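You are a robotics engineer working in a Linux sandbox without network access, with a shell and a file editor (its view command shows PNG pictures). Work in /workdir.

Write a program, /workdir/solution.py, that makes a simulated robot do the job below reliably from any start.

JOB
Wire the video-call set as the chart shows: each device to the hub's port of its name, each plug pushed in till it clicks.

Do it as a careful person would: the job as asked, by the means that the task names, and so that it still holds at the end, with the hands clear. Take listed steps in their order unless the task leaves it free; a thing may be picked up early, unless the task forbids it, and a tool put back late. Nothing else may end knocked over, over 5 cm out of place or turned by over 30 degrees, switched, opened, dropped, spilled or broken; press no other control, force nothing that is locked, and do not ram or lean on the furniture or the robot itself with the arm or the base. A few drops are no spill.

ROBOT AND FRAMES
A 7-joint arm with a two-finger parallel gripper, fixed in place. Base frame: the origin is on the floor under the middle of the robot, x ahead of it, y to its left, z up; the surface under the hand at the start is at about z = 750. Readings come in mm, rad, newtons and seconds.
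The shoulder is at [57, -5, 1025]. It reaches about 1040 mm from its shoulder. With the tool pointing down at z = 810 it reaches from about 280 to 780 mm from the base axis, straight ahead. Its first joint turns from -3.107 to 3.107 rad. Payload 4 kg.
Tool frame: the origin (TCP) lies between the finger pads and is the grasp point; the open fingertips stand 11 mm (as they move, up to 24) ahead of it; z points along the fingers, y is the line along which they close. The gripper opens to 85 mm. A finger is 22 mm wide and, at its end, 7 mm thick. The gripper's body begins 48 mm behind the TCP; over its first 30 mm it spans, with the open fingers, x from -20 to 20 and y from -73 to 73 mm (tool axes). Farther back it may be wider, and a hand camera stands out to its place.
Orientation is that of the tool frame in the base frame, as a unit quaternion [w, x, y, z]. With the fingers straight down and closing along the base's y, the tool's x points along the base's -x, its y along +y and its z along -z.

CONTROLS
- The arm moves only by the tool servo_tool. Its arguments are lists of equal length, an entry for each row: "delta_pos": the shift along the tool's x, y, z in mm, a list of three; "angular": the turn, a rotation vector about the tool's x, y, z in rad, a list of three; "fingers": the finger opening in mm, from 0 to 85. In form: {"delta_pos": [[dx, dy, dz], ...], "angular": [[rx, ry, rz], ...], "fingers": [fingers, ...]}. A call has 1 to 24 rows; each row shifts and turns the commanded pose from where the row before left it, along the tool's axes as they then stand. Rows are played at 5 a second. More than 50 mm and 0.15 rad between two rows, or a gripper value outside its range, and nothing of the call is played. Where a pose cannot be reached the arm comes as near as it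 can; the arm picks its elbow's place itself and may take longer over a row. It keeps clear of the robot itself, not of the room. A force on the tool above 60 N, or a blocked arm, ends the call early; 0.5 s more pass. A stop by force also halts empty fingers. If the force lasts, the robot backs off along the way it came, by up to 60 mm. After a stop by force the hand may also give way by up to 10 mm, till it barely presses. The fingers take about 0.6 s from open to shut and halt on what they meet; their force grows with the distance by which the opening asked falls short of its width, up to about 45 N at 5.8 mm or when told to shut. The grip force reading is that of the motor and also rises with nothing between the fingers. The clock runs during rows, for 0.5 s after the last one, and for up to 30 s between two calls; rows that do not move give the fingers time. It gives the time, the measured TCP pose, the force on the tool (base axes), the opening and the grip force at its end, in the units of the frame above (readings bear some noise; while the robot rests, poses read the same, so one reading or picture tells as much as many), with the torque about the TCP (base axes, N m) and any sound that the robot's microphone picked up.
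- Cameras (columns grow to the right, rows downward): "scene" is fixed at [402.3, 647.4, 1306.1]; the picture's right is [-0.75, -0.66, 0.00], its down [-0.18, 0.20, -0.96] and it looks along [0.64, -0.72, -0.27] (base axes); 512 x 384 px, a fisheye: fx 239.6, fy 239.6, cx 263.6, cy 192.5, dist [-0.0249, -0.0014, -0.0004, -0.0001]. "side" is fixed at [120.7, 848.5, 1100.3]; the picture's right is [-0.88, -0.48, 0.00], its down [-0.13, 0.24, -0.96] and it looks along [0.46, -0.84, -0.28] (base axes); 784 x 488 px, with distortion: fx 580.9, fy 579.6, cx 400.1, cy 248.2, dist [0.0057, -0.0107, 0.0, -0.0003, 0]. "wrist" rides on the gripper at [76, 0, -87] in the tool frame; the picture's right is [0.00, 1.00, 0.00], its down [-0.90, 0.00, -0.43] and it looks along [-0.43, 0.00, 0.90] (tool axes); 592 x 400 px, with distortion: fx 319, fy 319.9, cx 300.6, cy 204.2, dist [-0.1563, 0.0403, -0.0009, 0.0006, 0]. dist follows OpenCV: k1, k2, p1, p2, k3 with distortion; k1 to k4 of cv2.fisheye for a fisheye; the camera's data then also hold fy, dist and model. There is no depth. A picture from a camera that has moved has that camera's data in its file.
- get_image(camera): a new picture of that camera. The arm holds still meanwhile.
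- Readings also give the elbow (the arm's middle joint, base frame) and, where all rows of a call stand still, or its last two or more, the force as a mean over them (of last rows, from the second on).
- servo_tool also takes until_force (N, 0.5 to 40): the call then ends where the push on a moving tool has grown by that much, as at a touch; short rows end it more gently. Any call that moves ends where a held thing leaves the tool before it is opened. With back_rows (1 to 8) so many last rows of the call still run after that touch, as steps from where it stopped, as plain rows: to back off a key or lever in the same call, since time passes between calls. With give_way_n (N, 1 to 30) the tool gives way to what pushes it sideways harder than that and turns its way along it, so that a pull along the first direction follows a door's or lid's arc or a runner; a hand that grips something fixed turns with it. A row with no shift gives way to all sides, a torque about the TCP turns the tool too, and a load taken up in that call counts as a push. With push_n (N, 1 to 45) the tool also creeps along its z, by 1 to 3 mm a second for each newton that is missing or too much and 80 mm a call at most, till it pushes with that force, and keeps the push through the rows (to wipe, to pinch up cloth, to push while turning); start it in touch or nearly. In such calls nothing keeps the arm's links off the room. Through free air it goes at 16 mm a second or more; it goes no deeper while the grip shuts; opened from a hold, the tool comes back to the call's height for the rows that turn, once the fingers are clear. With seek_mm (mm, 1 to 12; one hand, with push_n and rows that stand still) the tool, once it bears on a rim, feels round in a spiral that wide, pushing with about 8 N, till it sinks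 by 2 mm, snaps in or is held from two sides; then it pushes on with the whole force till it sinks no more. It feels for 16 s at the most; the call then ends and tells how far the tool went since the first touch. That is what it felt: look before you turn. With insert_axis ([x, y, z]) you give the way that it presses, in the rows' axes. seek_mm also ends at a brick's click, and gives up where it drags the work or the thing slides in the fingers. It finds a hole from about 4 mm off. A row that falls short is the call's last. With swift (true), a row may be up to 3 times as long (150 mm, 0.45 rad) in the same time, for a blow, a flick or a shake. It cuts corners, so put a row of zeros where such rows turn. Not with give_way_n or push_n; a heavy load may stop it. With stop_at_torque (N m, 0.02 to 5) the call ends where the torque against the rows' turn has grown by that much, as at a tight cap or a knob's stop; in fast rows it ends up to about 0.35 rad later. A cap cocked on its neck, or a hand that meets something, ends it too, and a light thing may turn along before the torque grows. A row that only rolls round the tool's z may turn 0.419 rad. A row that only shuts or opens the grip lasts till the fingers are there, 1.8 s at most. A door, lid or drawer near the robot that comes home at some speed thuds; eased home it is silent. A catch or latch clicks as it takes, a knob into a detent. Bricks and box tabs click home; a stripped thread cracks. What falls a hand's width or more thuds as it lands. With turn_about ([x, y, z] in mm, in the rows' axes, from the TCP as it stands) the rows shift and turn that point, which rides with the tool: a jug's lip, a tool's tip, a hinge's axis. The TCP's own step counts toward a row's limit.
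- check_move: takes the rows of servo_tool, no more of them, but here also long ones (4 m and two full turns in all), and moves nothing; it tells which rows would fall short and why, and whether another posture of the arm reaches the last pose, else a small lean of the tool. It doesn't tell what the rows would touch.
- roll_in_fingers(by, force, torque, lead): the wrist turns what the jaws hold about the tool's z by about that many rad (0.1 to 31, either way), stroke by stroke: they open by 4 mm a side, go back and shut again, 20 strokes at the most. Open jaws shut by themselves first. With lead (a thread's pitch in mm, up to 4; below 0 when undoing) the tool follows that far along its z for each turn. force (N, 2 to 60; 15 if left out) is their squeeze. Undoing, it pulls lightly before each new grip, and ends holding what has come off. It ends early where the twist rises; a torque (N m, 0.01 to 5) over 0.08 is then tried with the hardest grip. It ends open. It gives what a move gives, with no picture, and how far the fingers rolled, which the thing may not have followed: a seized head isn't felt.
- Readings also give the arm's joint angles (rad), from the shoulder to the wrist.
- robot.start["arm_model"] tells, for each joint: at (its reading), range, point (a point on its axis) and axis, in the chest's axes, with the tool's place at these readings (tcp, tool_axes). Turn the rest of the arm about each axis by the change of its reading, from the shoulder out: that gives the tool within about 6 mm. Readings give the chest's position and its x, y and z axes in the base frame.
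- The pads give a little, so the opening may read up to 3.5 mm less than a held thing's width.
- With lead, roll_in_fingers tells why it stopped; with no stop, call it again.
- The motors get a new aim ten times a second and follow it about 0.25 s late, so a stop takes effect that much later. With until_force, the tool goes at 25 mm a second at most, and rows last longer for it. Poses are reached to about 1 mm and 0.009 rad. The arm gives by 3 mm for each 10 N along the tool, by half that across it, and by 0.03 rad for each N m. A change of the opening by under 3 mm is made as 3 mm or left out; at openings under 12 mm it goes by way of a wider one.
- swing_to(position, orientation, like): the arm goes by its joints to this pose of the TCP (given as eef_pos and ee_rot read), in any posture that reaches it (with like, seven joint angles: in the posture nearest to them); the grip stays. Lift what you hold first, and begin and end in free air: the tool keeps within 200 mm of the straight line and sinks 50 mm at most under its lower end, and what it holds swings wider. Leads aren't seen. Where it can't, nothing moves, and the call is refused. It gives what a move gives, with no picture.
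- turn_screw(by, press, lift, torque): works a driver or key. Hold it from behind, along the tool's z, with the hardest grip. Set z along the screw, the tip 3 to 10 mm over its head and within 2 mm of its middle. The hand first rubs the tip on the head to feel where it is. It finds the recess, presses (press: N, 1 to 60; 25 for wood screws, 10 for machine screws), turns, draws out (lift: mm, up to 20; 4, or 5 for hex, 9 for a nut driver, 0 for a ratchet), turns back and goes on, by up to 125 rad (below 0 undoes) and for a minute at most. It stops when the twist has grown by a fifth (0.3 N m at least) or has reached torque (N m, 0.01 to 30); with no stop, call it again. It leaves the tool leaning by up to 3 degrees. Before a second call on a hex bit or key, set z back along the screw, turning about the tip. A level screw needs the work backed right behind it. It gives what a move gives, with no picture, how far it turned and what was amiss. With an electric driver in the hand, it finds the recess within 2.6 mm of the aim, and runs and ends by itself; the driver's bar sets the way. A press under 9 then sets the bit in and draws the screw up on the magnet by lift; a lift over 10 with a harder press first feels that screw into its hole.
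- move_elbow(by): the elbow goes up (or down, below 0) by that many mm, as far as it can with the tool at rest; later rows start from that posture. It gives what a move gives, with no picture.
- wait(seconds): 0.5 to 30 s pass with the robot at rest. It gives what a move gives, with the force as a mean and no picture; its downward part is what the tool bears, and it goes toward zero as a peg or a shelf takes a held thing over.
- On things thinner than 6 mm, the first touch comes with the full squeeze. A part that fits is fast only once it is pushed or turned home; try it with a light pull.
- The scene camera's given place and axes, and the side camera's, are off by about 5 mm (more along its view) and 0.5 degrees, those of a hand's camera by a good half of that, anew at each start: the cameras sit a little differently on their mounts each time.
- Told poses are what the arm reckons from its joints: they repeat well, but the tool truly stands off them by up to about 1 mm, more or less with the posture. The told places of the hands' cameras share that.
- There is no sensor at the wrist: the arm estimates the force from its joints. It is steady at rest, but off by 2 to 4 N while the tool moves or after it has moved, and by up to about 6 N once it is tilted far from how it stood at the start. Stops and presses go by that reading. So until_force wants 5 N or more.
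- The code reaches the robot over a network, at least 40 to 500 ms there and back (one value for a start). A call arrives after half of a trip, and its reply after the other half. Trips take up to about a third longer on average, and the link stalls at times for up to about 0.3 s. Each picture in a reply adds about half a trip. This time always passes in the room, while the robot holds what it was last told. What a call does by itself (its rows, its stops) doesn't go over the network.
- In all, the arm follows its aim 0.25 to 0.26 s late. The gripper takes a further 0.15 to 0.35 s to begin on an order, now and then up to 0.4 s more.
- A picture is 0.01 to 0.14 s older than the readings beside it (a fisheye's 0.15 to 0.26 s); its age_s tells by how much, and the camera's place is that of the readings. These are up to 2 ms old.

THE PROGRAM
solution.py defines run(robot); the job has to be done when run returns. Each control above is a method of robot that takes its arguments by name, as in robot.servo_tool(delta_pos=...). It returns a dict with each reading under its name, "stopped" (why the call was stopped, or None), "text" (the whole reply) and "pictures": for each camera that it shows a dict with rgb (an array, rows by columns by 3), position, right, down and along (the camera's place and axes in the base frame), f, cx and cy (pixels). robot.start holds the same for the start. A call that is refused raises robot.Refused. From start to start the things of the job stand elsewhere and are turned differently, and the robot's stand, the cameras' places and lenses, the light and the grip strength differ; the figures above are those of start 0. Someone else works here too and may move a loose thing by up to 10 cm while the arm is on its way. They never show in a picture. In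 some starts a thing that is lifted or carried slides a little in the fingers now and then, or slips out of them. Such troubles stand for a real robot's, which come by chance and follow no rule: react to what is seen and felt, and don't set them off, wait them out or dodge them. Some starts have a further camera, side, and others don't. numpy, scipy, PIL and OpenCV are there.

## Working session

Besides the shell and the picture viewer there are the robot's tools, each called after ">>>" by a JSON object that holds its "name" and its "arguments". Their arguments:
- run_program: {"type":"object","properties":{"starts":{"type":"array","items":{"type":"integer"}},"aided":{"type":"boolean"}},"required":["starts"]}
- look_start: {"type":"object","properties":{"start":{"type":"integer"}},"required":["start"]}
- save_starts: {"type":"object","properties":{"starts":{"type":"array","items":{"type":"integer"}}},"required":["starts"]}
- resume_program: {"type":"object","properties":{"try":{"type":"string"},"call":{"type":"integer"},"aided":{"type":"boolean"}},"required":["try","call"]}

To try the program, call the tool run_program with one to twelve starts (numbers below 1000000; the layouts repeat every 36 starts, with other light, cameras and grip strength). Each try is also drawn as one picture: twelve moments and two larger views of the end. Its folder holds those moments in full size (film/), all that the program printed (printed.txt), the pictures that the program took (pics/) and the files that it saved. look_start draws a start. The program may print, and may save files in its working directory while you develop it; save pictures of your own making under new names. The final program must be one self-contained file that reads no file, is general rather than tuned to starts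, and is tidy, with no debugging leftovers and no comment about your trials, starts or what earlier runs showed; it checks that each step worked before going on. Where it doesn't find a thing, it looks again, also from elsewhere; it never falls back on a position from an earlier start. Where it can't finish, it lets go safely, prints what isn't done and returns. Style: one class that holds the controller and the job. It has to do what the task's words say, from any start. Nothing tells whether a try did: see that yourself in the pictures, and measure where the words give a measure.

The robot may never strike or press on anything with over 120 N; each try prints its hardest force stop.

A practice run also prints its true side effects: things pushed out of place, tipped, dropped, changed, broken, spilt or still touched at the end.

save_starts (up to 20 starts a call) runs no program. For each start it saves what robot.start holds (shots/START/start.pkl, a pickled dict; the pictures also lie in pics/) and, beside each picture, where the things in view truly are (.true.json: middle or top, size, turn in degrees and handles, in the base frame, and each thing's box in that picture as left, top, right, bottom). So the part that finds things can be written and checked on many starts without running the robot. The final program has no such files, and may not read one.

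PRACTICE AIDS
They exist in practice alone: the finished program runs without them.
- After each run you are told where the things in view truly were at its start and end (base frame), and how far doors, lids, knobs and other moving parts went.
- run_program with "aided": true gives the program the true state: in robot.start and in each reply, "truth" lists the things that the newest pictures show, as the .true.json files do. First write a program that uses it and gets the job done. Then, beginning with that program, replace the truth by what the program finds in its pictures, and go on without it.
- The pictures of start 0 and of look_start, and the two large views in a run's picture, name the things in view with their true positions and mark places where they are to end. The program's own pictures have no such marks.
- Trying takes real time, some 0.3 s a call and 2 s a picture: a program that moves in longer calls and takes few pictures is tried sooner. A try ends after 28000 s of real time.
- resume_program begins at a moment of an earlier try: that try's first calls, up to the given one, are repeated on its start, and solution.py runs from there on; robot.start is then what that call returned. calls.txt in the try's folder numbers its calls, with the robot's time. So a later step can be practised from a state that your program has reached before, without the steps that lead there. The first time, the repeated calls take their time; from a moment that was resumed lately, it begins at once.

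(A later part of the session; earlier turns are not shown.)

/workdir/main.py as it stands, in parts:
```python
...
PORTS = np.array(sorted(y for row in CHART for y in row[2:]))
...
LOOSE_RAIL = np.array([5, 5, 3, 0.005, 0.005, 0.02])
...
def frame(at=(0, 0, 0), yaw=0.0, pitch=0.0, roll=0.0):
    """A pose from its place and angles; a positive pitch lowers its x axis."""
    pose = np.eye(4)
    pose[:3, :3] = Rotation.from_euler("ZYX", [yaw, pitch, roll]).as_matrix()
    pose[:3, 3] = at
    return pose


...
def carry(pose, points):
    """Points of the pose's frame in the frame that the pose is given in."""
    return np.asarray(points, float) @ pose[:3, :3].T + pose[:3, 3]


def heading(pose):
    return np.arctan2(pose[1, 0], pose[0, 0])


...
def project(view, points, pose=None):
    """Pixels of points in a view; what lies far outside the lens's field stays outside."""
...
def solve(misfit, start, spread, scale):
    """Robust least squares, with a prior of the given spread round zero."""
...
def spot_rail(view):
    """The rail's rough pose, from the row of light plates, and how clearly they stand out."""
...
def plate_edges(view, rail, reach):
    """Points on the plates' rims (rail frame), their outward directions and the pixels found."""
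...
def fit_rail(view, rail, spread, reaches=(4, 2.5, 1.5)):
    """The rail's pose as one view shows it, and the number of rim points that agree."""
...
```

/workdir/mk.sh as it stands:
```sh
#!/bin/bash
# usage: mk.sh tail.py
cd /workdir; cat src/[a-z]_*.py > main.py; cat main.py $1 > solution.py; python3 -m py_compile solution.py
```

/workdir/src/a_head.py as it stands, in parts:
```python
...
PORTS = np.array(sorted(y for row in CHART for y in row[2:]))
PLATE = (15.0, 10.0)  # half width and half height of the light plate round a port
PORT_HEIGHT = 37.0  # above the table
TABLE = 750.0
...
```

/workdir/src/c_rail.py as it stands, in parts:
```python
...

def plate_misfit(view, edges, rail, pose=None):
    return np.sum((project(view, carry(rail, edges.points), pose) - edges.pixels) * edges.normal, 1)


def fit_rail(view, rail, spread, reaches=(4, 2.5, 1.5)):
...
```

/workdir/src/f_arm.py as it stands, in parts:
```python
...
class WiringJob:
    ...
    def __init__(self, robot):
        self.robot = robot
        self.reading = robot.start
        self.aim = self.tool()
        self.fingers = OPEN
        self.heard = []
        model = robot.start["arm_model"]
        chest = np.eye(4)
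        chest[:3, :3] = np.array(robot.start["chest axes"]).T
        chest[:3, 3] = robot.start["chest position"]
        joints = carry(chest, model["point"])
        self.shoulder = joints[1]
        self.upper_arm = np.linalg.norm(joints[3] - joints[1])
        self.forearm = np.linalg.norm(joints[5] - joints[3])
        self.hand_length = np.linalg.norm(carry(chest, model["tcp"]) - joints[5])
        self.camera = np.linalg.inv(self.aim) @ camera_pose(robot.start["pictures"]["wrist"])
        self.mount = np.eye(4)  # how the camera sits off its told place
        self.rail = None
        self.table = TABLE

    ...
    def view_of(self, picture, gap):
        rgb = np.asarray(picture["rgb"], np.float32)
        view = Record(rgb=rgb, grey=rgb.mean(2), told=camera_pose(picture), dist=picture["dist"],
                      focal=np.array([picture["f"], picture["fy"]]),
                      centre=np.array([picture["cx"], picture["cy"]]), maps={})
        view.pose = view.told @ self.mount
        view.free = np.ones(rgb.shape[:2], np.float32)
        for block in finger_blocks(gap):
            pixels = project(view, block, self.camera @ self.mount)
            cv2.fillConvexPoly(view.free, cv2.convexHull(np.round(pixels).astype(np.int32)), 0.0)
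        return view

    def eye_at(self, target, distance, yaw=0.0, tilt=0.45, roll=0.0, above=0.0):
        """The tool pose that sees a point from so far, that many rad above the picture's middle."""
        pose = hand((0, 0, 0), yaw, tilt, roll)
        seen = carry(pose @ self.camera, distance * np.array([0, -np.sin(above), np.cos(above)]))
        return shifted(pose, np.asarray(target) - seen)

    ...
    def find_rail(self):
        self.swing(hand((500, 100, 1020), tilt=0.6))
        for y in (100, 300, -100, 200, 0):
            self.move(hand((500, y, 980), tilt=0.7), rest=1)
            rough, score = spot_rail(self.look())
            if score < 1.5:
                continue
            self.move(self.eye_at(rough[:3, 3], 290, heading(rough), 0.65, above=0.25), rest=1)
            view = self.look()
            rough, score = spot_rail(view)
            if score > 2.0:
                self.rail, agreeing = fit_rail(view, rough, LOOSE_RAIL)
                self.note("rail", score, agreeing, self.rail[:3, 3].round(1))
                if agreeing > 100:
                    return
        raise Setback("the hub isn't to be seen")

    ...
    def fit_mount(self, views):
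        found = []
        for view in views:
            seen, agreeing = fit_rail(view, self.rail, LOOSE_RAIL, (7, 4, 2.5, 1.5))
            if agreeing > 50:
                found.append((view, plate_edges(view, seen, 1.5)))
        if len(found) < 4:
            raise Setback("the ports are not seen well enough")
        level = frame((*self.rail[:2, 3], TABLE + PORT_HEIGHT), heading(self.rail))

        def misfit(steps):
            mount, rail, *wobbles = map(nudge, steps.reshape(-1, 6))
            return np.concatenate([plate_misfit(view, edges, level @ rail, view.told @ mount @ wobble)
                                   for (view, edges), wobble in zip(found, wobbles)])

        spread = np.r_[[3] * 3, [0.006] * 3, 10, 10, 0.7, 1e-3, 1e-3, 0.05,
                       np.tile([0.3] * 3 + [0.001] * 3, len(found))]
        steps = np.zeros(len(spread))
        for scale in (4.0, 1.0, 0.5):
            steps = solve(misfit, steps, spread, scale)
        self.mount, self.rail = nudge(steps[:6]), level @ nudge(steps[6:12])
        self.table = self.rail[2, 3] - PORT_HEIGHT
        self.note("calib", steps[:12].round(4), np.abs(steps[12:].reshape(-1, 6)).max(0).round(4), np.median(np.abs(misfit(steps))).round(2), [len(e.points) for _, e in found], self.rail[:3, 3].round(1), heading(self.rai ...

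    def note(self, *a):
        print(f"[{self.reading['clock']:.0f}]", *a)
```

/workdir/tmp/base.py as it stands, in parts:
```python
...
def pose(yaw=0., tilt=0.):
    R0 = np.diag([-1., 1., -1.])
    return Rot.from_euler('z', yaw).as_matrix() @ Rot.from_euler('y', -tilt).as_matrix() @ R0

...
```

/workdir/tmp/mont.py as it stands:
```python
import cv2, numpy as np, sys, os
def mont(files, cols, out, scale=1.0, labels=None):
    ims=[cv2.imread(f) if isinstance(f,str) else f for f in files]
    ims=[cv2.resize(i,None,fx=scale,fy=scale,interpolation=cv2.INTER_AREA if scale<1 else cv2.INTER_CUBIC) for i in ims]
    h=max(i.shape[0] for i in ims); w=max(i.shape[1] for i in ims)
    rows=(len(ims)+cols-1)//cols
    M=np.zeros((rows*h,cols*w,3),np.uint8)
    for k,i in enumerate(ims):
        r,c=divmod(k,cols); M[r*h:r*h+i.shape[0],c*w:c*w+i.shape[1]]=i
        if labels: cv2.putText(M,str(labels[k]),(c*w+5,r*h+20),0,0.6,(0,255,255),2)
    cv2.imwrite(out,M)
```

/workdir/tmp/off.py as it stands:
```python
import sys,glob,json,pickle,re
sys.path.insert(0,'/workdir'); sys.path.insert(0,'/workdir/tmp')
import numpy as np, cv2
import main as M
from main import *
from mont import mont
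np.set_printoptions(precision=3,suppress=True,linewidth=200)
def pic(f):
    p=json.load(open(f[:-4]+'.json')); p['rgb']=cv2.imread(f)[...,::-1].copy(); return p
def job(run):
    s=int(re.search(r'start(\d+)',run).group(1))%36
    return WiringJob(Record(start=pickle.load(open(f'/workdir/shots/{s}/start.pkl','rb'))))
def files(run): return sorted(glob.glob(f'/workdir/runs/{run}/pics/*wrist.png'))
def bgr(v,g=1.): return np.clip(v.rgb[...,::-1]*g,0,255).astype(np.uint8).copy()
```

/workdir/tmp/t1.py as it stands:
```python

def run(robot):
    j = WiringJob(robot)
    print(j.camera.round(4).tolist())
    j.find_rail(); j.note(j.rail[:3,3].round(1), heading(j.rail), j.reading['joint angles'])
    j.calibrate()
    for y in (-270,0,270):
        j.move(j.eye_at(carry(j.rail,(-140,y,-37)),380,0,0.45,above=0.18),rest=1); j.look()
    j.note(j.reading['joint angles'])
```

View /workdir/tmp/a.png

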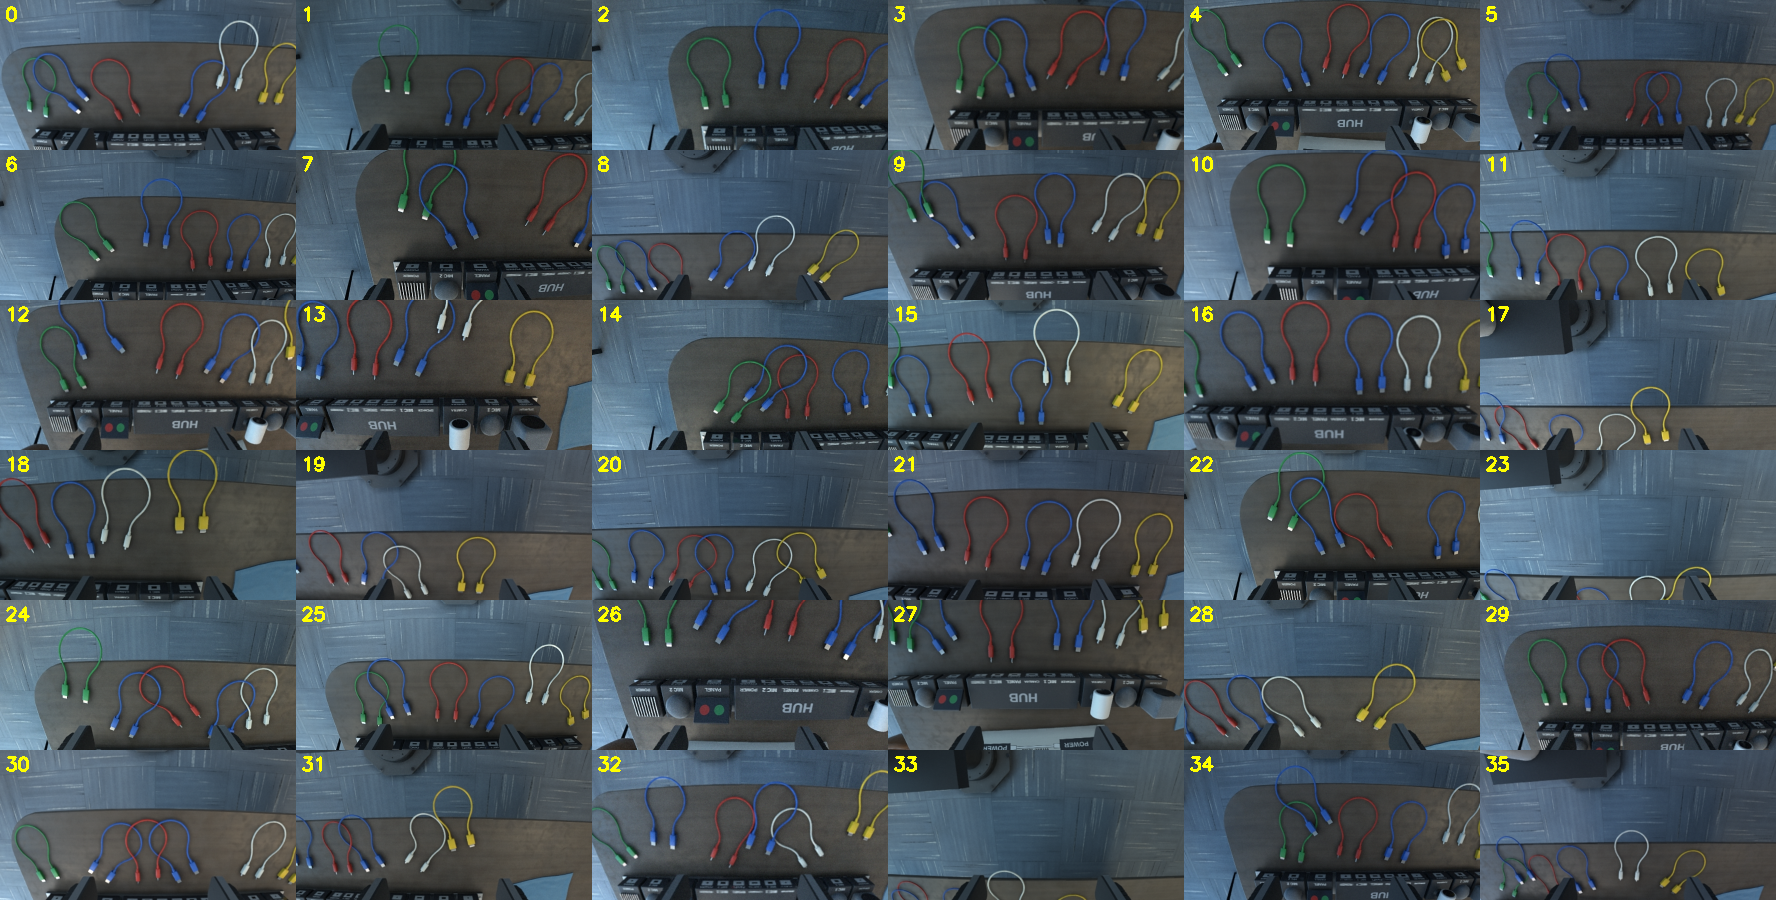

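```bash
cd /workdir && python3 - <<'E'
s=open('src/f_arm.py').read()
s=s.replace("self.eye_at(rough[:3, 3], 290, heading(rough), 0.65, above=0.25)","self.eye_at(rough[:3, 3], 290, heading(rough), 0.55, above=0.25)")
open('src/f_arm.py','w').write(s)
E
sed -i 's/^    print(j.camera.*$//' tmp/t1.py; ./mk.sh tmp/t1.py
```

```text
(no output)
```

>>> {"name": "run_program", "arguments": {"starts": [4,5,14,17,20,23,25,33]}}

```text
start 4: the program ran to its end; ended at 39 s after 25 calls; force stops 0; side effects: none; picture: runs/013_start4/film.png
truly, at the start (base frame, mm): red lead middle [374.0, 141.0, 753.0]; red plug middle [478.0, 138.0, 756.0], turned -107.0 degrees; red plug middle [461.0, 85.0, 756.0], turned -107.0 degrees; blue lead middle [394.0, 251.0, 753.0]; blue plug middle [496.0, 241.0, 756.0], turned -112.0 degrees; blue plug middle [476.0, 188.0, 756.0], turned -112.0 degrees; yellow lead middle [396.0, 396.0, 754.0]; yellow plug middle [454.0, 479.0, 755.0], turned -53.0 degrees; yellow plug middle [490.0, 435.0, 755.0], turned -51.0 degrees; green lead middle [367.0, -237.0, 752.0]; green plug middle [442.0, -169.0, 755.0], turned -64.0 degrees; green plug middle [467.0, -220.0, 755.0], turned -64.0 degrees; blue lead middle [413.0, -27.0, 753.0]; blue plug middle [500.0, 28.0, 756.0], turned -74.0 degrees; blue plug middle [516.0, -26.0, 756.0], turned -74.0 degrees; white lead middle [394.0, 378.0, 753.0]
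truly, at the end (base frame, mm): red lead middle [374.0, 141.0, 753.0]; red plug middle [478.0, 138.0, 756.0], turned -107.0 degrees; red plug middle [461.0, 85.0, 756.0], turned -107.0 degrees; blue lead middle [394.0, 251.0, 753.0]; blue plug middle [496.0, 241.0, 756.0], turned -112.0 degrees; blue plug middle [476.0, 188.0, 756.0], turned -112.0 degrees; yellow lead middle [396.0, 396.0, 754.0]; yellow plug middle [454.0, 479.0, 755.0], turned -53.0 degrees; yellow plug middle [490.0, 435.0, 755.0], turned -51.0 degrees; green lead middle [367.0, -237.0, 752.0]; green plug middle [442.0, -169.0, 755.0], turned -64.0 degrees; green plug middle [467.0, -220.0, 755.0], turned -64.0 degrees; blue lead middle [413.0, -27.0, 753.0]; blue plug middle [500.0, 28.0, 756.0], turned -74.0 degrees; blue plug middle [516.0, -26.0, 756.0], turned -74.0 degrees; white lead middle [394.0, 378.0, 753.0]
[13] rail 5.0 258 [563.5 153.1 787.5]
[13] [563.5 153.1 787.5] 0.0014898165790005807 [0.986, 0.134, 0.417, 2.281, 0.75, 0.36, -1.246]
[31] calib [ 3.7337e+00  1.8728e+00  1.4712e+00  2.8000e-03 -3.3000e-03  2.1000e-03
 -1.5466e+00 -3.1058e+00 -8.4450e-01  1.0000e-04  2.3000e-03 -1.6000e-03] [0.1467 0.1954 0.223  0.0004 0.0008 0.0013] 0.11 [127, 206, 249, 206, 231, 203, 153] [562.  150.  786.2] -6.879480491058283e-05
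[39] [0.836, 0.447, -0.651, 1.602, 0.77, 1.218, -1.723]

start 5: the program ran to its end; ended at 45 s after 25 calls; force stops 0; side effects: none; picture: runs/013_start5/film.png
truly, at the start (base frame, mm): red lead middle [498.0, 215.0, 753.0]; red plug middle [601.0, 202.0, 756.0], turned -114.0 degrees; red plug middle [579.0, 150.0, 756.0], turned -113.0 degrees; blue lead middle [497.0, 258.0, 755.0]; blue plug middle [591.0, 312.0, 756.0], turned -75.0 degrees; blue plug middle [596.0, 252.0, 757.0], turned -75.0 degrees; yellow lead middle [510.0, 587.0, 752.0]; yellow plug middle [611.0, 593.0, 755.0], turned -103.0 degrees; yellow plug middle [598.0, 538.0, 755.0], turned -103.0 degrees; green lead middle [496.0, -128.0, 752.0]; green plug middle [597.0, -138.0, 755.0], turned -110.0 degrees; green plug middle [576.0, -190.0, 755.0], turned -112.0 degrees; blue lead middle [443.0, -47.0, 754.0]; blue plug middle [538.0, 5.0, 756.0], turned -75.0 degrees; blue plug middle [543.0, -53.0, 757.0], turned -75.0 degrees; white lead middle [514.0, 447.0, 753.0]
truly, at the end (base frame, mm): red lead middle [498.0, 215.0, 753.0]; red plug middle [601.0, 202.0, 756.0], turned -114.0 degrees; red plug middle [579.0, 150.0, 756.0], turned -113.0 degrees; blue lead middle [497.0, 258.0, 755.0]; blue plug middle [591.0, 312.0, 756.0], turned -75.0 degrees; blue plug middle [596.0, 252.0, 757.0], turned -75.0 degrees; yellow lead middle [510.0, 587.0, 752.0]; yellow plug middle [611.0, 593.0, 755.0], turned -103.0 degrees; yellow plug middle [598.0, 538.0, 755.0], turned -103.0 degrees; green lead middle [496.0, -128.0, 752.0]; green plug middle [597.0, -138.0, 755.0], turned -110.0 degrees; green plug middle [576.0, -190.0, 755.0], turned -112.0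 degrees; blue lead middle [443.0, -47.0, 754.0]; blue plug middle [538.0, 5.0, 756.0], turned -75.0 degrees; blue plug middle [543.0, -53.0, 757.0], turned -75.0 degrees; white lead middle [514.0, 447.0, 753.0]
[14] rail 4.9830837 233 [663.8 199.  781.9]
[14] [663.8 199.  781.9] -0.002055742656323245 [0.546, 0.353, -0.012, 1.95, 0.688, 0.456, -1.133]
[35] calib [ 3.9120e-01  1.3764e+00 -3.4364e+00  4.4000e-03 -1.2000e-03 -1.1000e-03
 -1.0498e+00 -1.4640e-01 -9.0860e-01  1.0000e-04  4.4000e-03  2.0000e-03] [0.1834 0.1592 0.0808 0.0003 0.0018 0.0022] 0.21 [129, 207, 247, 196, 247, 205, 131] [662.8 198.9 786.1] -4.145911331533932e-05
[45] [1.014, 0.562, -0.18, 1.316, 0.564, 1.145, -1.365]

start 14: the program ran to its end; ended at 34 s after 25 calls; force stops 0; side effects: none; picture: runs/013_start14/film.png
truly, at the start (base frame, mm): red lead middle [502.0, -133.0, 753.0]; red plug middle [599.0, -93.0, 756.0], turned -84.0 degrees; red plug middle [605.0, -149.0, 756.0], turned -84.0 degrees; blue lead middle [484.0, 14.0, 753.0]; blue plug middle [563.0, 80.0, 756.0], turned -66.0 degrees; blue plug middle [586.0, 29.0, 756.0], turned -66.0 degrees; yellow lead middle [478.0, 300.0, 752.0]; yellow plug middle [569.0, 344.0, 755.0], turned -80.0 degrees; yellow plug middle [579.0, 289.0, 755.0], turned -80.0 degrees; green lead middle [520.0, -259.0, 754.0]; green plug middle [616.0, -291.0, 755.0], turned -125.0 degrees; green plug middle [584.0, -337.0, 755.0], turned -125.0 degrees; blue lead middle [480.0, -173.0, 755.0]; blue plug middle [575.0, -209.0, 757.0], turned -127.0 degrees; blue plug middle [545.0, -255.0, 756.0], turned -127.0 degrees; white lead middle [433.0, 198.0, 752.0]
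truly, at the end (base frame, mm): red lead middle [502.0, -133.0, 753.0]; red plug middle [599.0, -93.0, 756.0], turned -84.0 degrees; red plug middle [605.0, -149.0, 756.0], turned -84.0 degrees; blue lead middle [484.0, 14.0, 753.0]; blue plug middle [563.0, 80.0, 756.0], turned -66.0 degrees; blue plug middle [586.0, 29.0, 756.0], turned -66.0 degrees; yellow lead middle [478.0, 300.0, 752.0]; yellow plug middle [569.0, 344.0, 755.0], turned -80.0 degrees; yellow plug middle [579.0, 289.0, 755.0], turned -80.0 degrees; green lead middle [520.0, -259.0, 754.0]; green plug middle [616.0, -291.0, 755.0], turned -125.0 degrees; green plug middle [584.0, -337.0, 755.0], turned -125.0 degrees; blue lead middle [480.0, -173.0, 755.0]; blue plug middle [575.0, -209.0, 757.0], turned -127.0 degrees; blue plug middle [545.0, -255.0, 756.0], turned -127.0 degrees; white lead middle [433.0, 198.0, 752.0]
[10] rail 4.5 257 [660.    1.8 784.4]
[10] [660.    1.8 784.4] -0.004532500372968043 [-0.124, 0.236, -0.159, 2.138, 0.192, 0.225, -0.202]
[26] calib [ 2.6368e+00 -2.4761e+00 -2.8370e-01  4.1000e-03 -2.3000e-03 -2.6000e-03
  3.1901e+00 -2.1791e+00 -1.4861e+00  6.0000e-04  2.2000e-03  2.9000e-03] [0.4787 0.2629 0.2404 0.0008 0.0011 0.0016] 0.12 [126, 202, 247, 205, 245, 206, 131] [ 6.632e+02 -4.000e-01  7.855e+02] -0.0016546891845024827
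[34] [-1.382, -0.983, -1.197, 1.854, -1.016, 1.272, 0.265]

start 17: the program ran to its end; ended at 41 s after 25 calls; force stops 0; side effects: none; picture: runs/013_start17/film.png
truly, at the start (base frame, mm): red lead middle [360.0, 2.0, 752.0]; red plug middle [442.0, 65.0, 756.0], turned -68.0 degrees; red plug middle [463.0, 13.0, 756.0], turned -68.0 degrees; blue lead middle [388.0, 183.0, 753.0]; blue plug middle [491.0, 171.0, 756.0], turned -112.0 degrees; blue plug middle [470.0, 119.0, 756.0], turned -112.0 degrees; yellow lead middle [307.0, 436.0, 751.0]; yellow plug middle [396.0, 484.0, 755.0], turned -77.0 degrees; yellow plug middle [408.0, 430.0, 755.0], turned -77.0 degrees; green lead middle [411.0, -282.0, 752.0]; green plug middle [509.0, -256.0, 755.0], turned -92.0 degrees; green plug middle [507.0, -312.0, 755.0], turned -92.0 degrees; blue lead middle [318.0, -57.0, 754.0]; blue plug middle [421.0, -52.0, 757.0], turned -101.0 degrees; blue plug middle [409.0, -107.0, 756.0], turned -103.0 degrees; white lead middle [384.0, 340.0, 753.0]
truly, at the end (base frame, mm): red lead middle [360.0, 2.0, 752.0]; red plug middle [442.0, 65.0, 756.0], turned -68.0 degrees; red plug middle [463.0, 13.0, 756.0], turned -68.0 degrees; blue lead middle [388.0, 183.0, 753.0]; blue plug middle [491.0, 171.0, 756.0], turned -112.0 degrees; blue plug middle [470.0, 119.0, 756.0], turned -112.0 degrees; yellow lead middle [307.0, 436.0, 751.0]; yellow plug middle [396.0, 484.0, 755.0], turned -77.0 degrees; yellow plug middle [408.0, 430.0, 755.0], turned -77.0 degrees; green lead middle [411.0, -282.0, 752.0]; green plug middle [509.0, -256.0, 755.0], turned -92.0 degrees; green plug middle [507.0, -312.0, 755.0], turned -92.0 degrees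; blue lead middle [318.0, -57.0, 754.0]; blue plug middle [421.0, -52.0, 757.0], turned -101.0 degrees; blue plug middle [409.0, -107.0, 756.0], turned -103.0 degrees; white lead middle [384.0, 340.0, 753.0]
[12] rail 5.0 237 [562.1 104.1 781.3]
[12] [562.1 104.1 781.3] 7.389199545098679e-05 [1.066, 0.075, 0.681, 2.356, 0.63, 0.262, -0.977]
[30] calib [ 4.0510e+00 -5.1660e-01 -3.9053e+00  5.8000e-03 -1.5000e-03 -0.0000e+00
  8.9440e-01 -3.9360e+00 -1.0372e+00  3.0000e-04  2.9000e-03  0.0000e+00] [0.2271 0.1107 0.2415 0.0003 0.0009 0.0016] 0.14 [127, 202, 249, 171, 233, 204, 152] [563.  100.1 786. ] 0.00011307774794973946
[41] [-1.557, -0.302, -2.611, 1.751, 0.304, 0.939, -1.251]

start 20: the program ran to its end; ended at 39 s after 25 calls; force stops 0; side effects: none; picture: runs/013_start20/film.png
truly, at the start (base frame, mm): red lead middle [534.0, 61.0, 753.0]; red plug middle [633.0, 28.0, 756.0], turned -125.0 degrees; red plug middle [600.0, -18.0, 756.0], turned -123.0 degrees; blue lead middle [533.0, 112.0, 755.0]; blue plug middle [624.0, 143.0, 756.0], turned -87.0 degrees; blue plug middle [639.0, 103.0, 757.0], turned -81.0 degrees; yellow lead middle [525.0, 333.0, 754.0]; yellow plug middle [589.0, 413.0, 755.0], turned -55.0 degrees; yellow plug middle [620.0, 366.0, 755.0], turned -54.0 degrees; green lead middle [541.0, -263.0, 752.0]; green plug middle [638.0, -235.0, 755.0], turned -89.0 degrees; green plug middle [639.0, -291.0, 755.0], turned -89.0 degrees; blue lead middle [519.0, -81.0, 753.0]; blue plug middle [621.0, -89.0, 756.0], turned -110.0 degrees; blue plug middle [602.0, -141.0, 756.0], turned -110.0 degrees; white lead middle [546.0, 264.0, 753.0]
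truly, at the end (base frame, mm): red lead middle [534.0, 61.0, 753.0]; red plug middle [633.0, 28.0, 756.0], turned -125.0 degrees; red plug middle [600.0, -18.0, 756.0], turned -123.0 degrees; blue lead middle [533.0, 112.0, 755.0]; blue plug middle [624.0, 143.0, 756.0], turned -87.0 degrees; blue plug middle [639.0, 103.0, 757.0], turned -81.0 degrees; yellow lead middle [525.0, 333.0, 754.0]; yellow plug middle [589.0, 413.0, 755.0], turned -55.0 degrees; yellow plug middle [620.0, 366.0, 755.0], turned -54.0 degrees; green lead middle [541.0, -263.0, 752.0]; green plug middle [638.0, -235.0, 755.0], turned -89.0 degrees; green plug middle [639.0, -291.0, 755.0], turned -89.0 degrees; blue lead middle [519.0, -81.0, 753.0]; blue plug middle [621.0, -89.0, 756.0], turned -110.0 degrees; blue plug middle [602.0, -141.0, 756.0], turned -110.0 degrees; white lead middle [546.0, 264.0, 753.0]
[14] rail 5.0 257 [710.2  48.7 786.1]
[14] [710.2  48.7 786.1] -0.0001358297095424077 [-0.009, 0.347, -0.188, 1.976, 0.494, 0.312, -0.592]
[31] calib [-2.1697e+00 -7.5200e-01  4.0790e-01  1.7000e-03  3.4000e-03  1.0000e-04
  9.4080e-01  1.0941e+00 -8.2490e-01  1.0000e-04  2.2000e-03 -2.0000e-04] [0.1549 0.3547 0.152  0.0007 0.0014 0.0008] 0.11 [127, 208, 248, 208, 245, 208, 130] [711.1  49.8 786.2] -0.0003660460465502571
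[39] [0.482, 0.379, -0.522, 1.662, 0.674, 0.976, -1.285]

start 23: the program ran to its end; ended at 46 s after 25 calls; force stops 0; side effects: none; picture: runs/013_start23/film.png
truly, at the start (base frame, mm): red lead middle [493.0, 189.0, 754.0]; red plug middle [591.0, 164.0, 756.0], turned -120.0 degrees; red plug middle [568.0, 115.0, 756.0], turned -120.0 degrees; blue lead middle [498.0, 282.0, 753.0]; blue plug middle [604.0, 298.0, 756.0], turned -94.0 degrees; blue plug middle [590.0, 246.0, 757.0], turned -95.0 degrees; yellow lead middle [429.0, 572.0, 752.0]; yellow plug middle [525.0, 542.0, 755.0], turned -124.0 degrees; yellow plug middle [494.0, 495.0, 755.0], turned -124.0 degrees; green lead middle [414.0, -147.0, 751.0]; green plug middle [501.0, -96.0, 755.0], turned -76.0 degrees; green plug middle [515.0, -151.0, 755.0], turned -76.0 degrees; blue lead middle [443.0, -11.0, 752.0]; blue plug middle [526.0, 50.0, 756.0], turned -70.0 degrees; blue plug middle [545.0, -2.0, 756.0], turned -70.0 degrees; white lead middle [457.0, 445.0, 753.0]
truly, at the end (base frame, mm): red lead middle [493.0, 189.0, 754.0]; red plug middle [591.0, 164.0, 756.0], turned -120.0 degrees; red plug middle [568.0, 115.0, 756.0], turned -120.0 degrees; blue lead middle [498.0, 282.0, 753.0]; blue plug middle [604.0, 298.0, 756.0], turned -94.0 degrees; blue plug middle [590.0, 246.0, 757.0], turned -95.0 degrees; yellow lead middle [429.0, 572.0, 752.0]; yellow plug middle [525.0, 542.0, 755.0], turned -124.0 degrees; yellow plug middle [494.0, 495.0, 755.0], turned -124.0 degrees; green lead middle [414.0, -147.0, 751.0]; green plug middle [501.0, -96.0, 755.0], turned -76.0 degrees; green plug middle [515.0, -151.0, 755.0], turned -76.0 degrees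; blue lead middle [443.0, -11.0, 752.0]; blue plug middle [526.0, 50.0, 756.0], turned -70.0 degrees; blue plug middle [545.0, -2.0, 756.0], turned -70.0 degrees; white lead middle [457.0, 445.0, 753.0]
[13] rail 5.0 257 [663.6 199.8 785.3]
[13] [663.6 199.8 785.3] -0.003483042857593272 [0.696, 0.342, 0.187, 1.972, 0.559, 0.401, -1.009]
[36] calib [ 1.0381e+00  1.3151e+00 -6.6930e-01  3.8000e-03 -4.6000e-03 -1.8000e-03
 -4.1880e-01  4.2270e-01 -6.6930e-01  7.0000e-04  2.3000e-03  3.0000e-03] [0.4326 0.3317 0.4125 0.0009 0.0012 0.0017] 0.12 [127, 204, 247, 191, 245, 203, 133] [663.2 200.3 786.3] -0.0004386302462196011
[45] [1.087, 0.559, -0.054, 1.309, 0.489, 1.124, -1.311]

start 25: the program ran to its end; ended at 43 s after 25 calls; force stops 0; side effects: none; picture: runs/013_start25/film.png
truly, at the start (base frame, mm): red lead middle [521.0, -78.0, 753.0]; red plug middle [623.0, -56.0, 756.0], turned -93.0 degrees; red plug middle [620.0, -112.0, 756.0], turned -93.0 degrees; blue lead middle [558.0, 62.0, 753.0]; blue plug middle [661.0, 56.0, 756.0], turned -109.0 degrees; blue plug middle [642.0, 3.0, 756.0], turned -109.0 degrees; yellow lead middle [549.0, 329.0, 752.0]; yellow plug middle [624.0, 397.0, 755.0], turned -64.0 degrees; yellow plug middle [648.0, 347.0, 755.0], turned -64.0 degrees; green lead middle [545.0, -307.0, 752.0]; green plug middle [646.0, -298.0, 755.0], turned -101.0 degrees; green plug middle [635.0, -353.0, 755.0], turned -101.0 degrees; blue lead middle [508.0, -254.0, 754.0]; blue plug middle [597.0, -203.0, 756.0], turned -78.0 degrees; blue plug middle [611.0, -258.0, 757.0], turned -76.0 degrees; white lead middle [465.0, 201.0, 752.0]
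truly, at the end (base frame, mm): red lead middle [521.0, -78.0, 753.0]; red plug middle [623.0, -56.0, 756.0], turned -93.0 degrees; red plug middle [620.0, -112.0, 756.0], turned -93.0 degrees; blue lead middle [558.0, 62.0, 753.0]; blue plug middle [661.0, 56.0, 756.0], turned -109.0 degrees; blue plug middle [642.0, 3.0, 756.0], turned -109.0 degrees; yellow lead middle [549.0, 329.0, 752.0]; yellow plug middle [624.0, 397.0, 755.0], turned -64.0 degrees; yellow plug middle [648.0, 347.0, 755.0], turned -64.0 degrees; green lead middle [545.0, -307.0, 752.0]; green plug middle [646.0, -298.0, 755.0], turned -101.0 degrees; green plug middle [635.0, -353.0, 755.0], turned -101.0 degrees; blue lead middle [508.0, -254.0, 754.0]; blue plug middle [597.0, -203.0, 756.0], turned -78.0 degrees; blue plug middle [611.0, -258.0, 757.0], turned -76.0 degrees; white lead middle [465.0, 201.0, 752.0]
[12] rail 4.9177456 253 [ 7.139e+02 -5.000e-01  7.831e+02]
[12] [ 7.139e+02 -5.000e-01  7.831e+02] -0.004506152833588149 [-0.225, 0.354, -0.309, 1.974, 0.452, 0.304, -0.447]
[33] calib [ 1.3870e-01  2.5127e+00 -2.9552e+00  3.2000e-03  2.0000e-03 -1.1000e-03
 -2.3085e+00 -2.4250e-01 -5.1990e-01  1.1000e-03  2.1000e-03  1.8000e-03] [0.4392 0.5621 0.5269 0.0012 0.0022 0.0014] 0.12 [128, 201, 247, 154, 246, 207, 131] [ 7.116e+02 -7.000e-01  7.865e+02] -0.0027160886424020866
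[42] [0.4, 0.291, -0.475, 1.763, 0.602, 0.892, -1.168]

start 33: the program ran to its end; ended at 39 s after 25 calls; force stops 0; side effects: none; picture: runs/013_start33/film.png
truly, at the start (base frame, mm): red lead middle [481.0, -12.0, 753.0]; red plug middle [567.0, 46.0, 756.0], turned -72.0 degrees; red plug middle [584.0, -8.0, 756.0], turned -72.0 degrees; blue lead middle [499.0, 151.0, 753.0]; blue plug middle [597.0, 183.0, 756.0], turned -88.0 degrees; blue plug middle [599.0, 127.0, 756.0], turned -88.0 degrees; yellow lead middle [516.0, 503.0, 752.0]; yellow plug middle [616.0, 485.0, 755.0], turned -117.0 degrees; yellow plug middle [590.0, 435.0, 755.0], turned -117.0 degrees; green lead middle [469.0, -333.0, 752.0]; green plug middle [538.0, -260.0, 755.0], turned -60.0 degrees; green plug middle [567.0, -308.0, 755.0], turned -60.0 degrees; blue lead middle [512.0, -54.0, 754.0]; blue plug middle [607.0, -96.0, 756.0], turned -130.0 degrees; blue plug middle [571.0, -139.0, 756.0], turned -128.0 degrees; white lead middle [434.0, 310.0, 752.0]
truly, at the end (base frame, mm): red lead middle [481.0, -12.0, 753.0]; red plug middle [567.0, 46.0, 756.0], turned -72.0 degrees; red plug middle [584.0, -8.0, 756.0], turned -72.0 degrees; blue lead middle [499.0, 151.0, 753.0]; blue plug middle [597.0, 183.0, 756.0], turned -88.0 degrees; blue plug middle [599.0, 127.0, 756.0], turned -88.0 degrees; yellow lead middle [516.0, 503.0, 752.0]; yellow plug middle [616.0, 485.0, 755.0], turned -117.0 degrees; yellow plug middle [590.0, 435.0, 755.0], turned -117.0 degrees; green lead middle [469.0, -333.0, 752.0]; green plug middle [538.0, -260.0, 755.0], turned -60.0 degrees; green plug middle [567.0, -308.0, 755.0], turned -60.0 degrees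; blue lead middle [512.0, -54.0, 754.0]; blue plug middle [607.0, -96.0, 756.0], turned -130.0 degrees; blue plug middle [571.0, -139.0, 756.0], turned -128.0 degrees; white lead middle [434.0, 310.0, 752.0]
[12] rail 5.0 256 [663.1  96.6 785.6]
[12] [663.1  96.6 785.6] -0.004184687834422036 [0.438, 0.262, 0.192, 2.096, 0.342, 0.267, -0.576]
[29] calib [-1.9952e+00  2.9046e+00  1.8450e-01  8.4000e-03  8.0000e-04 -2.9000e-03
 -1.1589e+00  2.2936e+00 -5.0860e-01  2.0000e-04  4.2000e-03  3.4000e-03] [0.1778 0.3322 0.2943 0.0006 0.0021 0.0016] 0.19 [129, 207, 247, 208, 246, 210, 130] [661.9  98.9 786.5] -0.0007660747832738397
[39] [-1.382, -1.068, -1.269, 1.609, -1.035, 1.367, -0.005]
```

```bash
cd /workdir && cat > tmp/x.py <<'E'
from off import *
r='013_start20';j=job(r)
fs=files(r)
print([f[-13:] for f in fs])
ims=[]
for f in (fs[3],fs[5],fs[6],fs[9]):
    im=cv2.imread(f)[40:200,140:460]
    ims.append(np.clip(im*1.5,0,255).astype(np.uint8))
mont(ims,2,'/workdir/tmp/a.png',2.8)
E
cd tmp && python3 x.py
```

```text
['000_wrist.png', '004_wrist.png', '006_wrist.png', '009_wrist.png', '011_wrist.png', '013_wrist.png', '016_wrist.png', '018_wrist.png', '020_wrist.png', '023_wrist.png', '025_wrist.png', '028_wrist.png', '030_wrist.png']
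```

View /workdir/tmp/a.png

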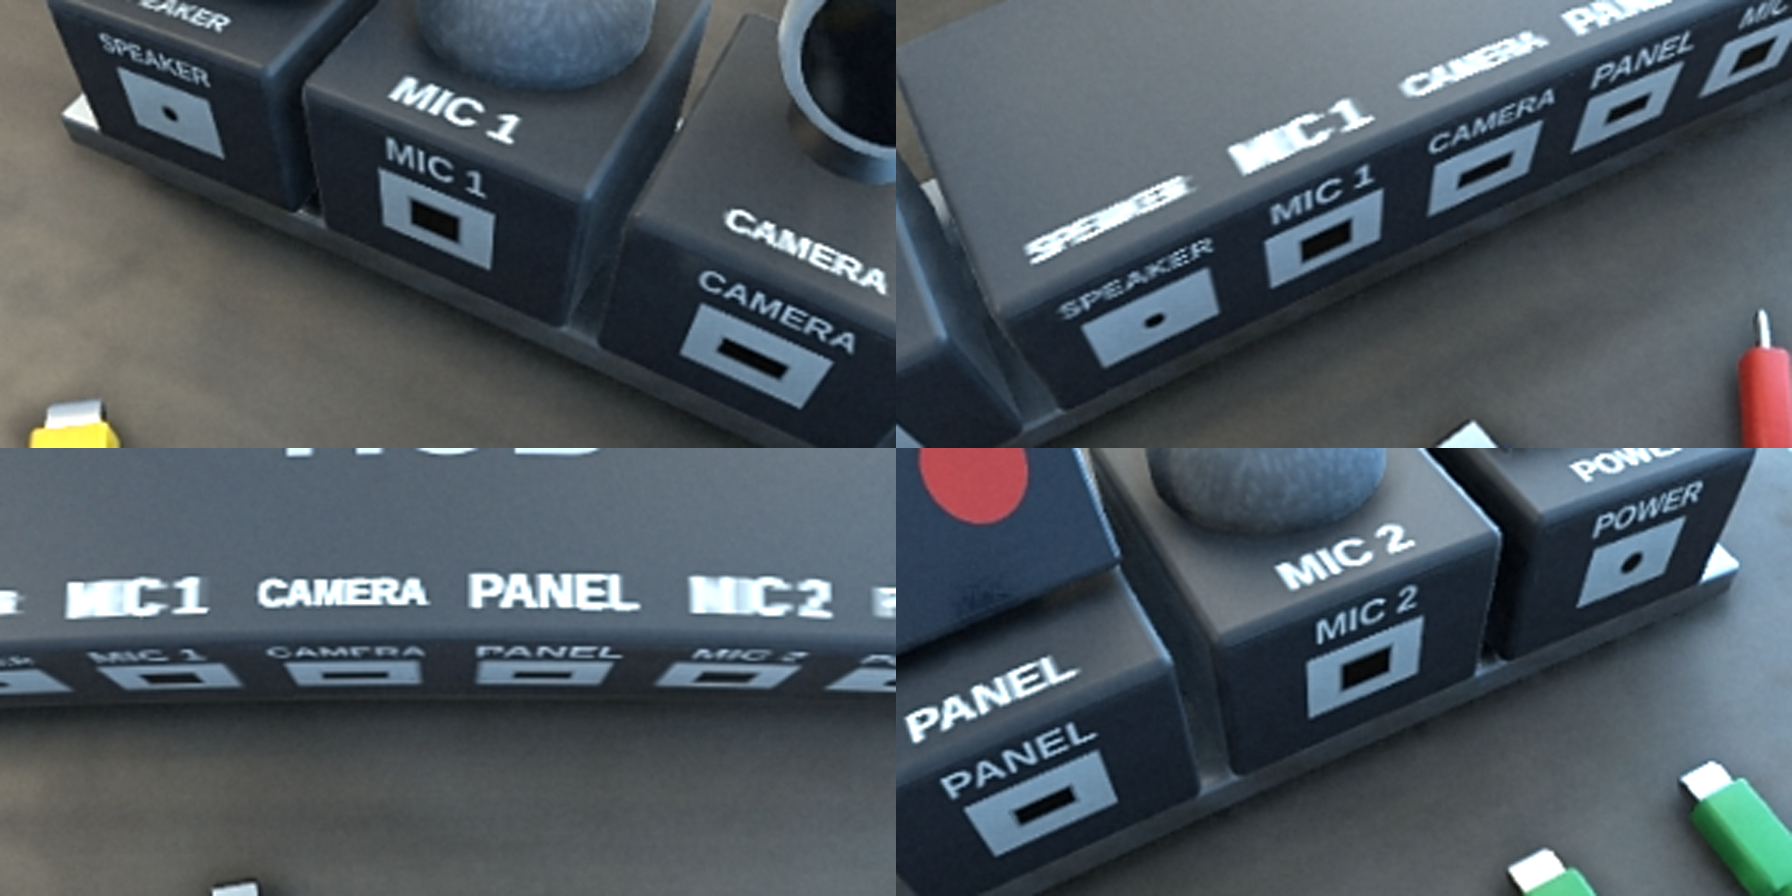

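```bash
cd /workdir && cat > tmp/x.py <<'E'
from off import *
import sys
runs=['012_start10','012_start24','012_start30']+['013_start%d'%s for s in (4,5,14,17,20,23,25,33)]
def prep(r):
    j=job(r);fs=files(r)
    views=[j.view_of(pic(f),85) for f in fs[-10:-3]]
    v=j.view_of(pic(fs[-11]),85);rough,_=spot_rail(v);rail,_=fit_rail(v,rough,LOOSE_RAIL)
    found=[]
    for view in views:
        seen, ag = fit_rail(view, rail, LOOSE_RAIL, (7, 4, 2.5, 1.5))
        e=plate_edges(view, seen, 1.5)
        loc=e.points.copy(); loc[:,1]-=PORTS[np.argmin(abs(loc[:,1:2]-PORTS),1)]
        e.out=np.c_[0*loc[:,0],np.sign(loc[:,1])*(abs(loc[:,1])>14.9),np.sign(loc[:,2])*(abs(loc[:,2])>9.9)]
        found.append((view,e))
    return found,frame((*rail[:2,3],787),heading(rail))
data={r:prep(r) for r in runs}
for name,ex in (('none',[1e-6]*7),('dims+bias',[1,1,1,1e-6,1e-6,1e-6,1e-6]),('dims+bias+top',[1,1,1,1,1e-6,1e-6,1e-6]),('+pp',[1,1,1,1e-6,1,1,1e-6]),('+devx',[1,1,1,1e-6,1e-6,1e-6,1])):
  out=[]
  for r in runs:
    found,level=data[r]
    def misfit(s):
        x=s[-7:]; mount, rail, *wob = map(nudge, s[:-7].reshape(-1, 6))
        res=[]
        for (v,e),w in zip(found,wob):
            P=e.points+e.out*[0,x[0],x[1]]+np.outer(abs(e.points[:,1])>150,[x[6],0,0])
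            res.append(np.sum((project(v,carry(level@rail,P),v.told@mount@w)+x[4:6]-e.pixels)*e.normal,1)+x[2]+x[3]*(e.out[:,2]>0))
        return np.concatenate(res)
    spread=np.r_[[3]*3,[.006]*3,10,10,2,1e-3,1e-3,.05,np.tile([.3]*3+[.001]*3,len(found)),ex]
    s=np.zeros(len(spread))
    for sc in (4,1,.4): s=solve(misfit,s,spread,sc)
    out.append(np.r_[s[:3],s[3:6]*1e3,s[8],s[9:11]*1e3,s[-7:],np.median(abs(misfit(s)))])
  out=np.array(out);np.set_printoptions(precision=2)
  print(name);print(out.mean(0));print(out.std(0))
E
cd tmp && time python3 x.py
```

```text
none
[ 0.48  1.09  1.07  5.69 -0.32 -0.96 -1.42  0.34  3.84  0.    0.    0.    0.   -0.    0.   -0.    0.14]
[2.1  2.07 3.38 2.39 2.38 1.98 0.45 0.31 1.19 0.   0.   0.   0.   0.   0.   0.   0.03]
dims+bias
[ 0.46  0.45  0.8   0.76 -0.26 -0.99 -1.59  0.34 -0.35  0.1   0.1   0.14 -0.   -0.    0.   -0.    0.07]
[2.08 2.11 3.39 1.37 2.37 2.01 0.45 0.32 0.21 0.02 0.02 0.06 0.   0.   0.   0.   0.  ]
dims+bias+top
[ 0.46  0.43  0.82  0.77 -0.25 -0.99 -1.54  0.34 -0.28  0.08  0.13  0.16 -0.09 -0.    0.   -0.    0.07]
[2.08 2.11 3.39 1.37 2.37 2.01 0.46 0.32 0.15 0.01 0.05 0.08 0.1  0.   0.   0.   0.  ]
+pp
[ 0.4   0.51  0.79  0.43 -0.41 -1.02 -1.59  0.35 -0.36  0.1   0.1   0.14 -0.   -0.11  0.18 -0.    0.07]
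[2.07 2.12 3.39 1.38 2.43 1.99 0.44 0.31 0.21 0.02 0.02 0.06 0.   0.15 0.08 0.   0.01]
+devx
[ 0.46  0.49  0.82  0.87 -0.26 -0.98 -1.62  0.34 -0.35  0.09  0.09  0.14 -0.   -0.   -0.   -0.04  0.07]
[2.08 2.1  3.39 1.36 2.37 2.01 0.44 0.32 0.21 0.02 0.02 0.06 0.   0.   0.   0.01 0.  ]
real	0m24.108s
user	0m42.111s
sys	0m0.764s
```

```bash
cd /workdir && python3 - <<'E'
s=open('src/a_head.py').read()
s=s.replace("PLATE = (15.0, 10.0)","PLATE = (15.1, 10.1)").replace("PORT_HEIGHT = 37.0","PORT_HEIGHT = 35.5")
open('src/a_head.py','w').write(s)
s=open('src/c_rail.py').read()
s=s.replace('''def plate_misfit(view, edges, rail, pose=None):
    return np.sum((project(view, carry(rail, edges.points), pose) - edges.pixels) * edges.normal, 1)
''','''def plate_misfit(view, edges, rail, pose=None):
    off = project(view, carry(rail, edges.points), pose) - edges.pixels
    return np.sum(off * edges.normal, 1) + view.bloom
''')
open('src/c_rail.py','w').write(s)
s=open('src/f_arm.py').read()
s=s.replace('''        self.rail = None
''','''        self.bloom = 0.0  # by how many pixels light things spread in its pictures
        self.rail = None
''')
s=s.replace('''picture["cy"]]), maps={})''','''picture["cy"]]), bloom=self.bloom)''')
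s=s.replace('''            mount, rail, *wobbles = map(nudge, steps.reshape(-1, 6))
            return np.concatenate([plate_misfit(view, edges, level @ rail, view.told @ mount @ wobble)
                                   for (view, edges), wobble in zip(found, wobbles)])

        spread = np.r_[[3] * 3, [0.006] * 3, 10, 10, 0.7, 1e-3, 1e-3, 0.05,
                       np.tile([0.3] * 3 + [0.001] * 3, len(found))]''','''            mount, rail, *wobbles = map(nudge, steps[:-1].reshape(-1, 6))
            return steps[-1] + np.concatenate(
                [plate_misfit(view, edges, level @ rail, view.told @ mount @ wobble)
                 for (view, edges), wobble in zip(found, wobbles)])

        spread = np.r_[3, 3, 5, [0.004] * 3, 10, 10, 1.5, 1e-3, 5e-4, 0.05,
                       np.tile([0.3] * 3 + [0.001] * 3, len(found)), 0.5]''')
s=s.replace('''        self.table = self.rail[2, 3] - PORT_HEIGHT
''','''        self.bloom += steps[-1]
        self.table = self.rail[2, 3] - PORT_HEIGHT
''')
s=s.replace('''self.note("calib", steps[:12].round(4), np.abs(steps[12:].reshape(-1, 6)).max(0).round(4), np.median(np.abs(misfit(steps))).round(2), [len(e.points) for _, e in found], self.rail[:3, 3].round(1), heading(self.rail))''','''self.note("calib", steps[:6].round(4).tolist(), round(self.bloom, 2), np.median(np.abs(misfit(steps))).round(2), self.rail[:3, 3].round(1).tolist())''')
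open('src/f_arm.py','w').write(s)
E
./mk.sh tmp/t1.py
cat >> tmp/off.py <<'E'
import os
def calibrated(r,first=None):
    """job with calibration from a run's pictures (cached)"""
    j=job(r);c=f'/workdir/runs/{r}/calib.pkl'
    if os.path.exists(c):
        j.mount,j.rail,j.bloom,j.table=pickle.load(open(c,'rb'));return j
    fs=files(r)
    k=first if first is not None else (2 if r.startswith('012') else 3)
    v=j.view_of(pic(fs[k-1]),85);rough,_=spot_rail(v);j.rail,_=fit_rail(v,rough,LOOSE_RAIL)
    j.fit_mount([j.view_of(pic(f),85) for f in fs[k:k+7]])
    pickle.dump((j.mount,j.rail,j.bloom,j.table),open(c,'wb'));return j
RUNS=['012_start10','012_start24','012_start30']+['013_start%d'%s for s in (4,5,14,17,20,23,25,33)]
E
cat > tmp/x.py <<'E'
from off import *
ims=[]
for r in RUNS:
    j=calibrated(r)
    vs=[j.view_of(pic(f),85) for f in files(r)[-3:]]
    xs=np.arange(20,-400,-1.);ys=np.arange(560,-520,-1.)
    g=carry(j.rail,np.stack(np.meshgrid(xs,ys,[-PORT_HEIGHT+4],indexing='ij'),-1)[:,:,0])
    best=np.argmin([abs(g[...,1]-v.pose[1,3]) for v in vs],0)
    out=np.zeros(g.shape,np.uint8)
    for k,v in enumerate(vs):
        p=project(v,g).astype(np.float32)
        im=cv2.remap(bgr(v)*(v.free[...,None]>0),p[...,0],p[...,1],cv2.INTER_LINEAR)
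        out[best==k]=im[best==k]
    ims.append(out)
mont(ims,3,'/workdir/tmp/a.png',0.6,RUNS)
E
cd tmp && time python3 x.py
```

```text
[0] calib [0.329, -4.0403, 2.8216, 0.0002, 0.0003, -0.0048] 0.25 0.07 [613.1, 199.6, 785.4]
[0] calib [-1.006, 3.3442, 8.8927, 0.0034, 0.0002, 0.0016] 0.1 0.07 [710.8, 99.1, 785.2]
[0] calib [-1.6608, 1.8683, 4.3956, 0.0012, 0.0025, -0.0002] 0.23 0.06 [711.5, 50.3, 784.8]
[0] calib [3.6193, 1.725, 2.1614, -0.0003, -0.0029, 0.0024] 0.08 0.07 [561.7, 150.1, 785.1]
[0] calib [0.4128, 0.7113, -3.2774, -0.0018, -0.0013, -0.0011] 0.23 0.08 [662.3, 198.9, 785.3]
[0] calib [2.6092, -2.3672, 0.5502, 0.0014, -0.0023, -0.0026] 0.08 0.07 [662.8, -0.3, 784.3]
[0] calib [3.9132, -0.8663, -3.314, 0.0012, -0.001, 0.0004] 0.14 0.06 [562.6, 100.1, 784.9]
[0] calib [-2.1504, -0.7892, 0.9307, -0.0008, 0.0033, 0.0] 0.06 0.07 [710.8, 49.8, 785.3]
[0] calib [1.0185, 1.1598, -0.295, 0.0006, -0.0045, -0.0018] 0.09 0.07 [662.9, 200.3, 785.6]
[0] calib [0.0849, 2.3433, -2.6854, 0.0005, 0.002, -0.0012] 0.07 0.07 [711.3, -0.7, 785.9]
[0] calib [-2.0359, 2.2357, 0.2787, 0.0024, 0.0008, -0.0029] 0.21 0.06 [661.5, 99.0, 785.8]
real	0m9.576s
user	0m13.052s
sys	0m0.313s
```

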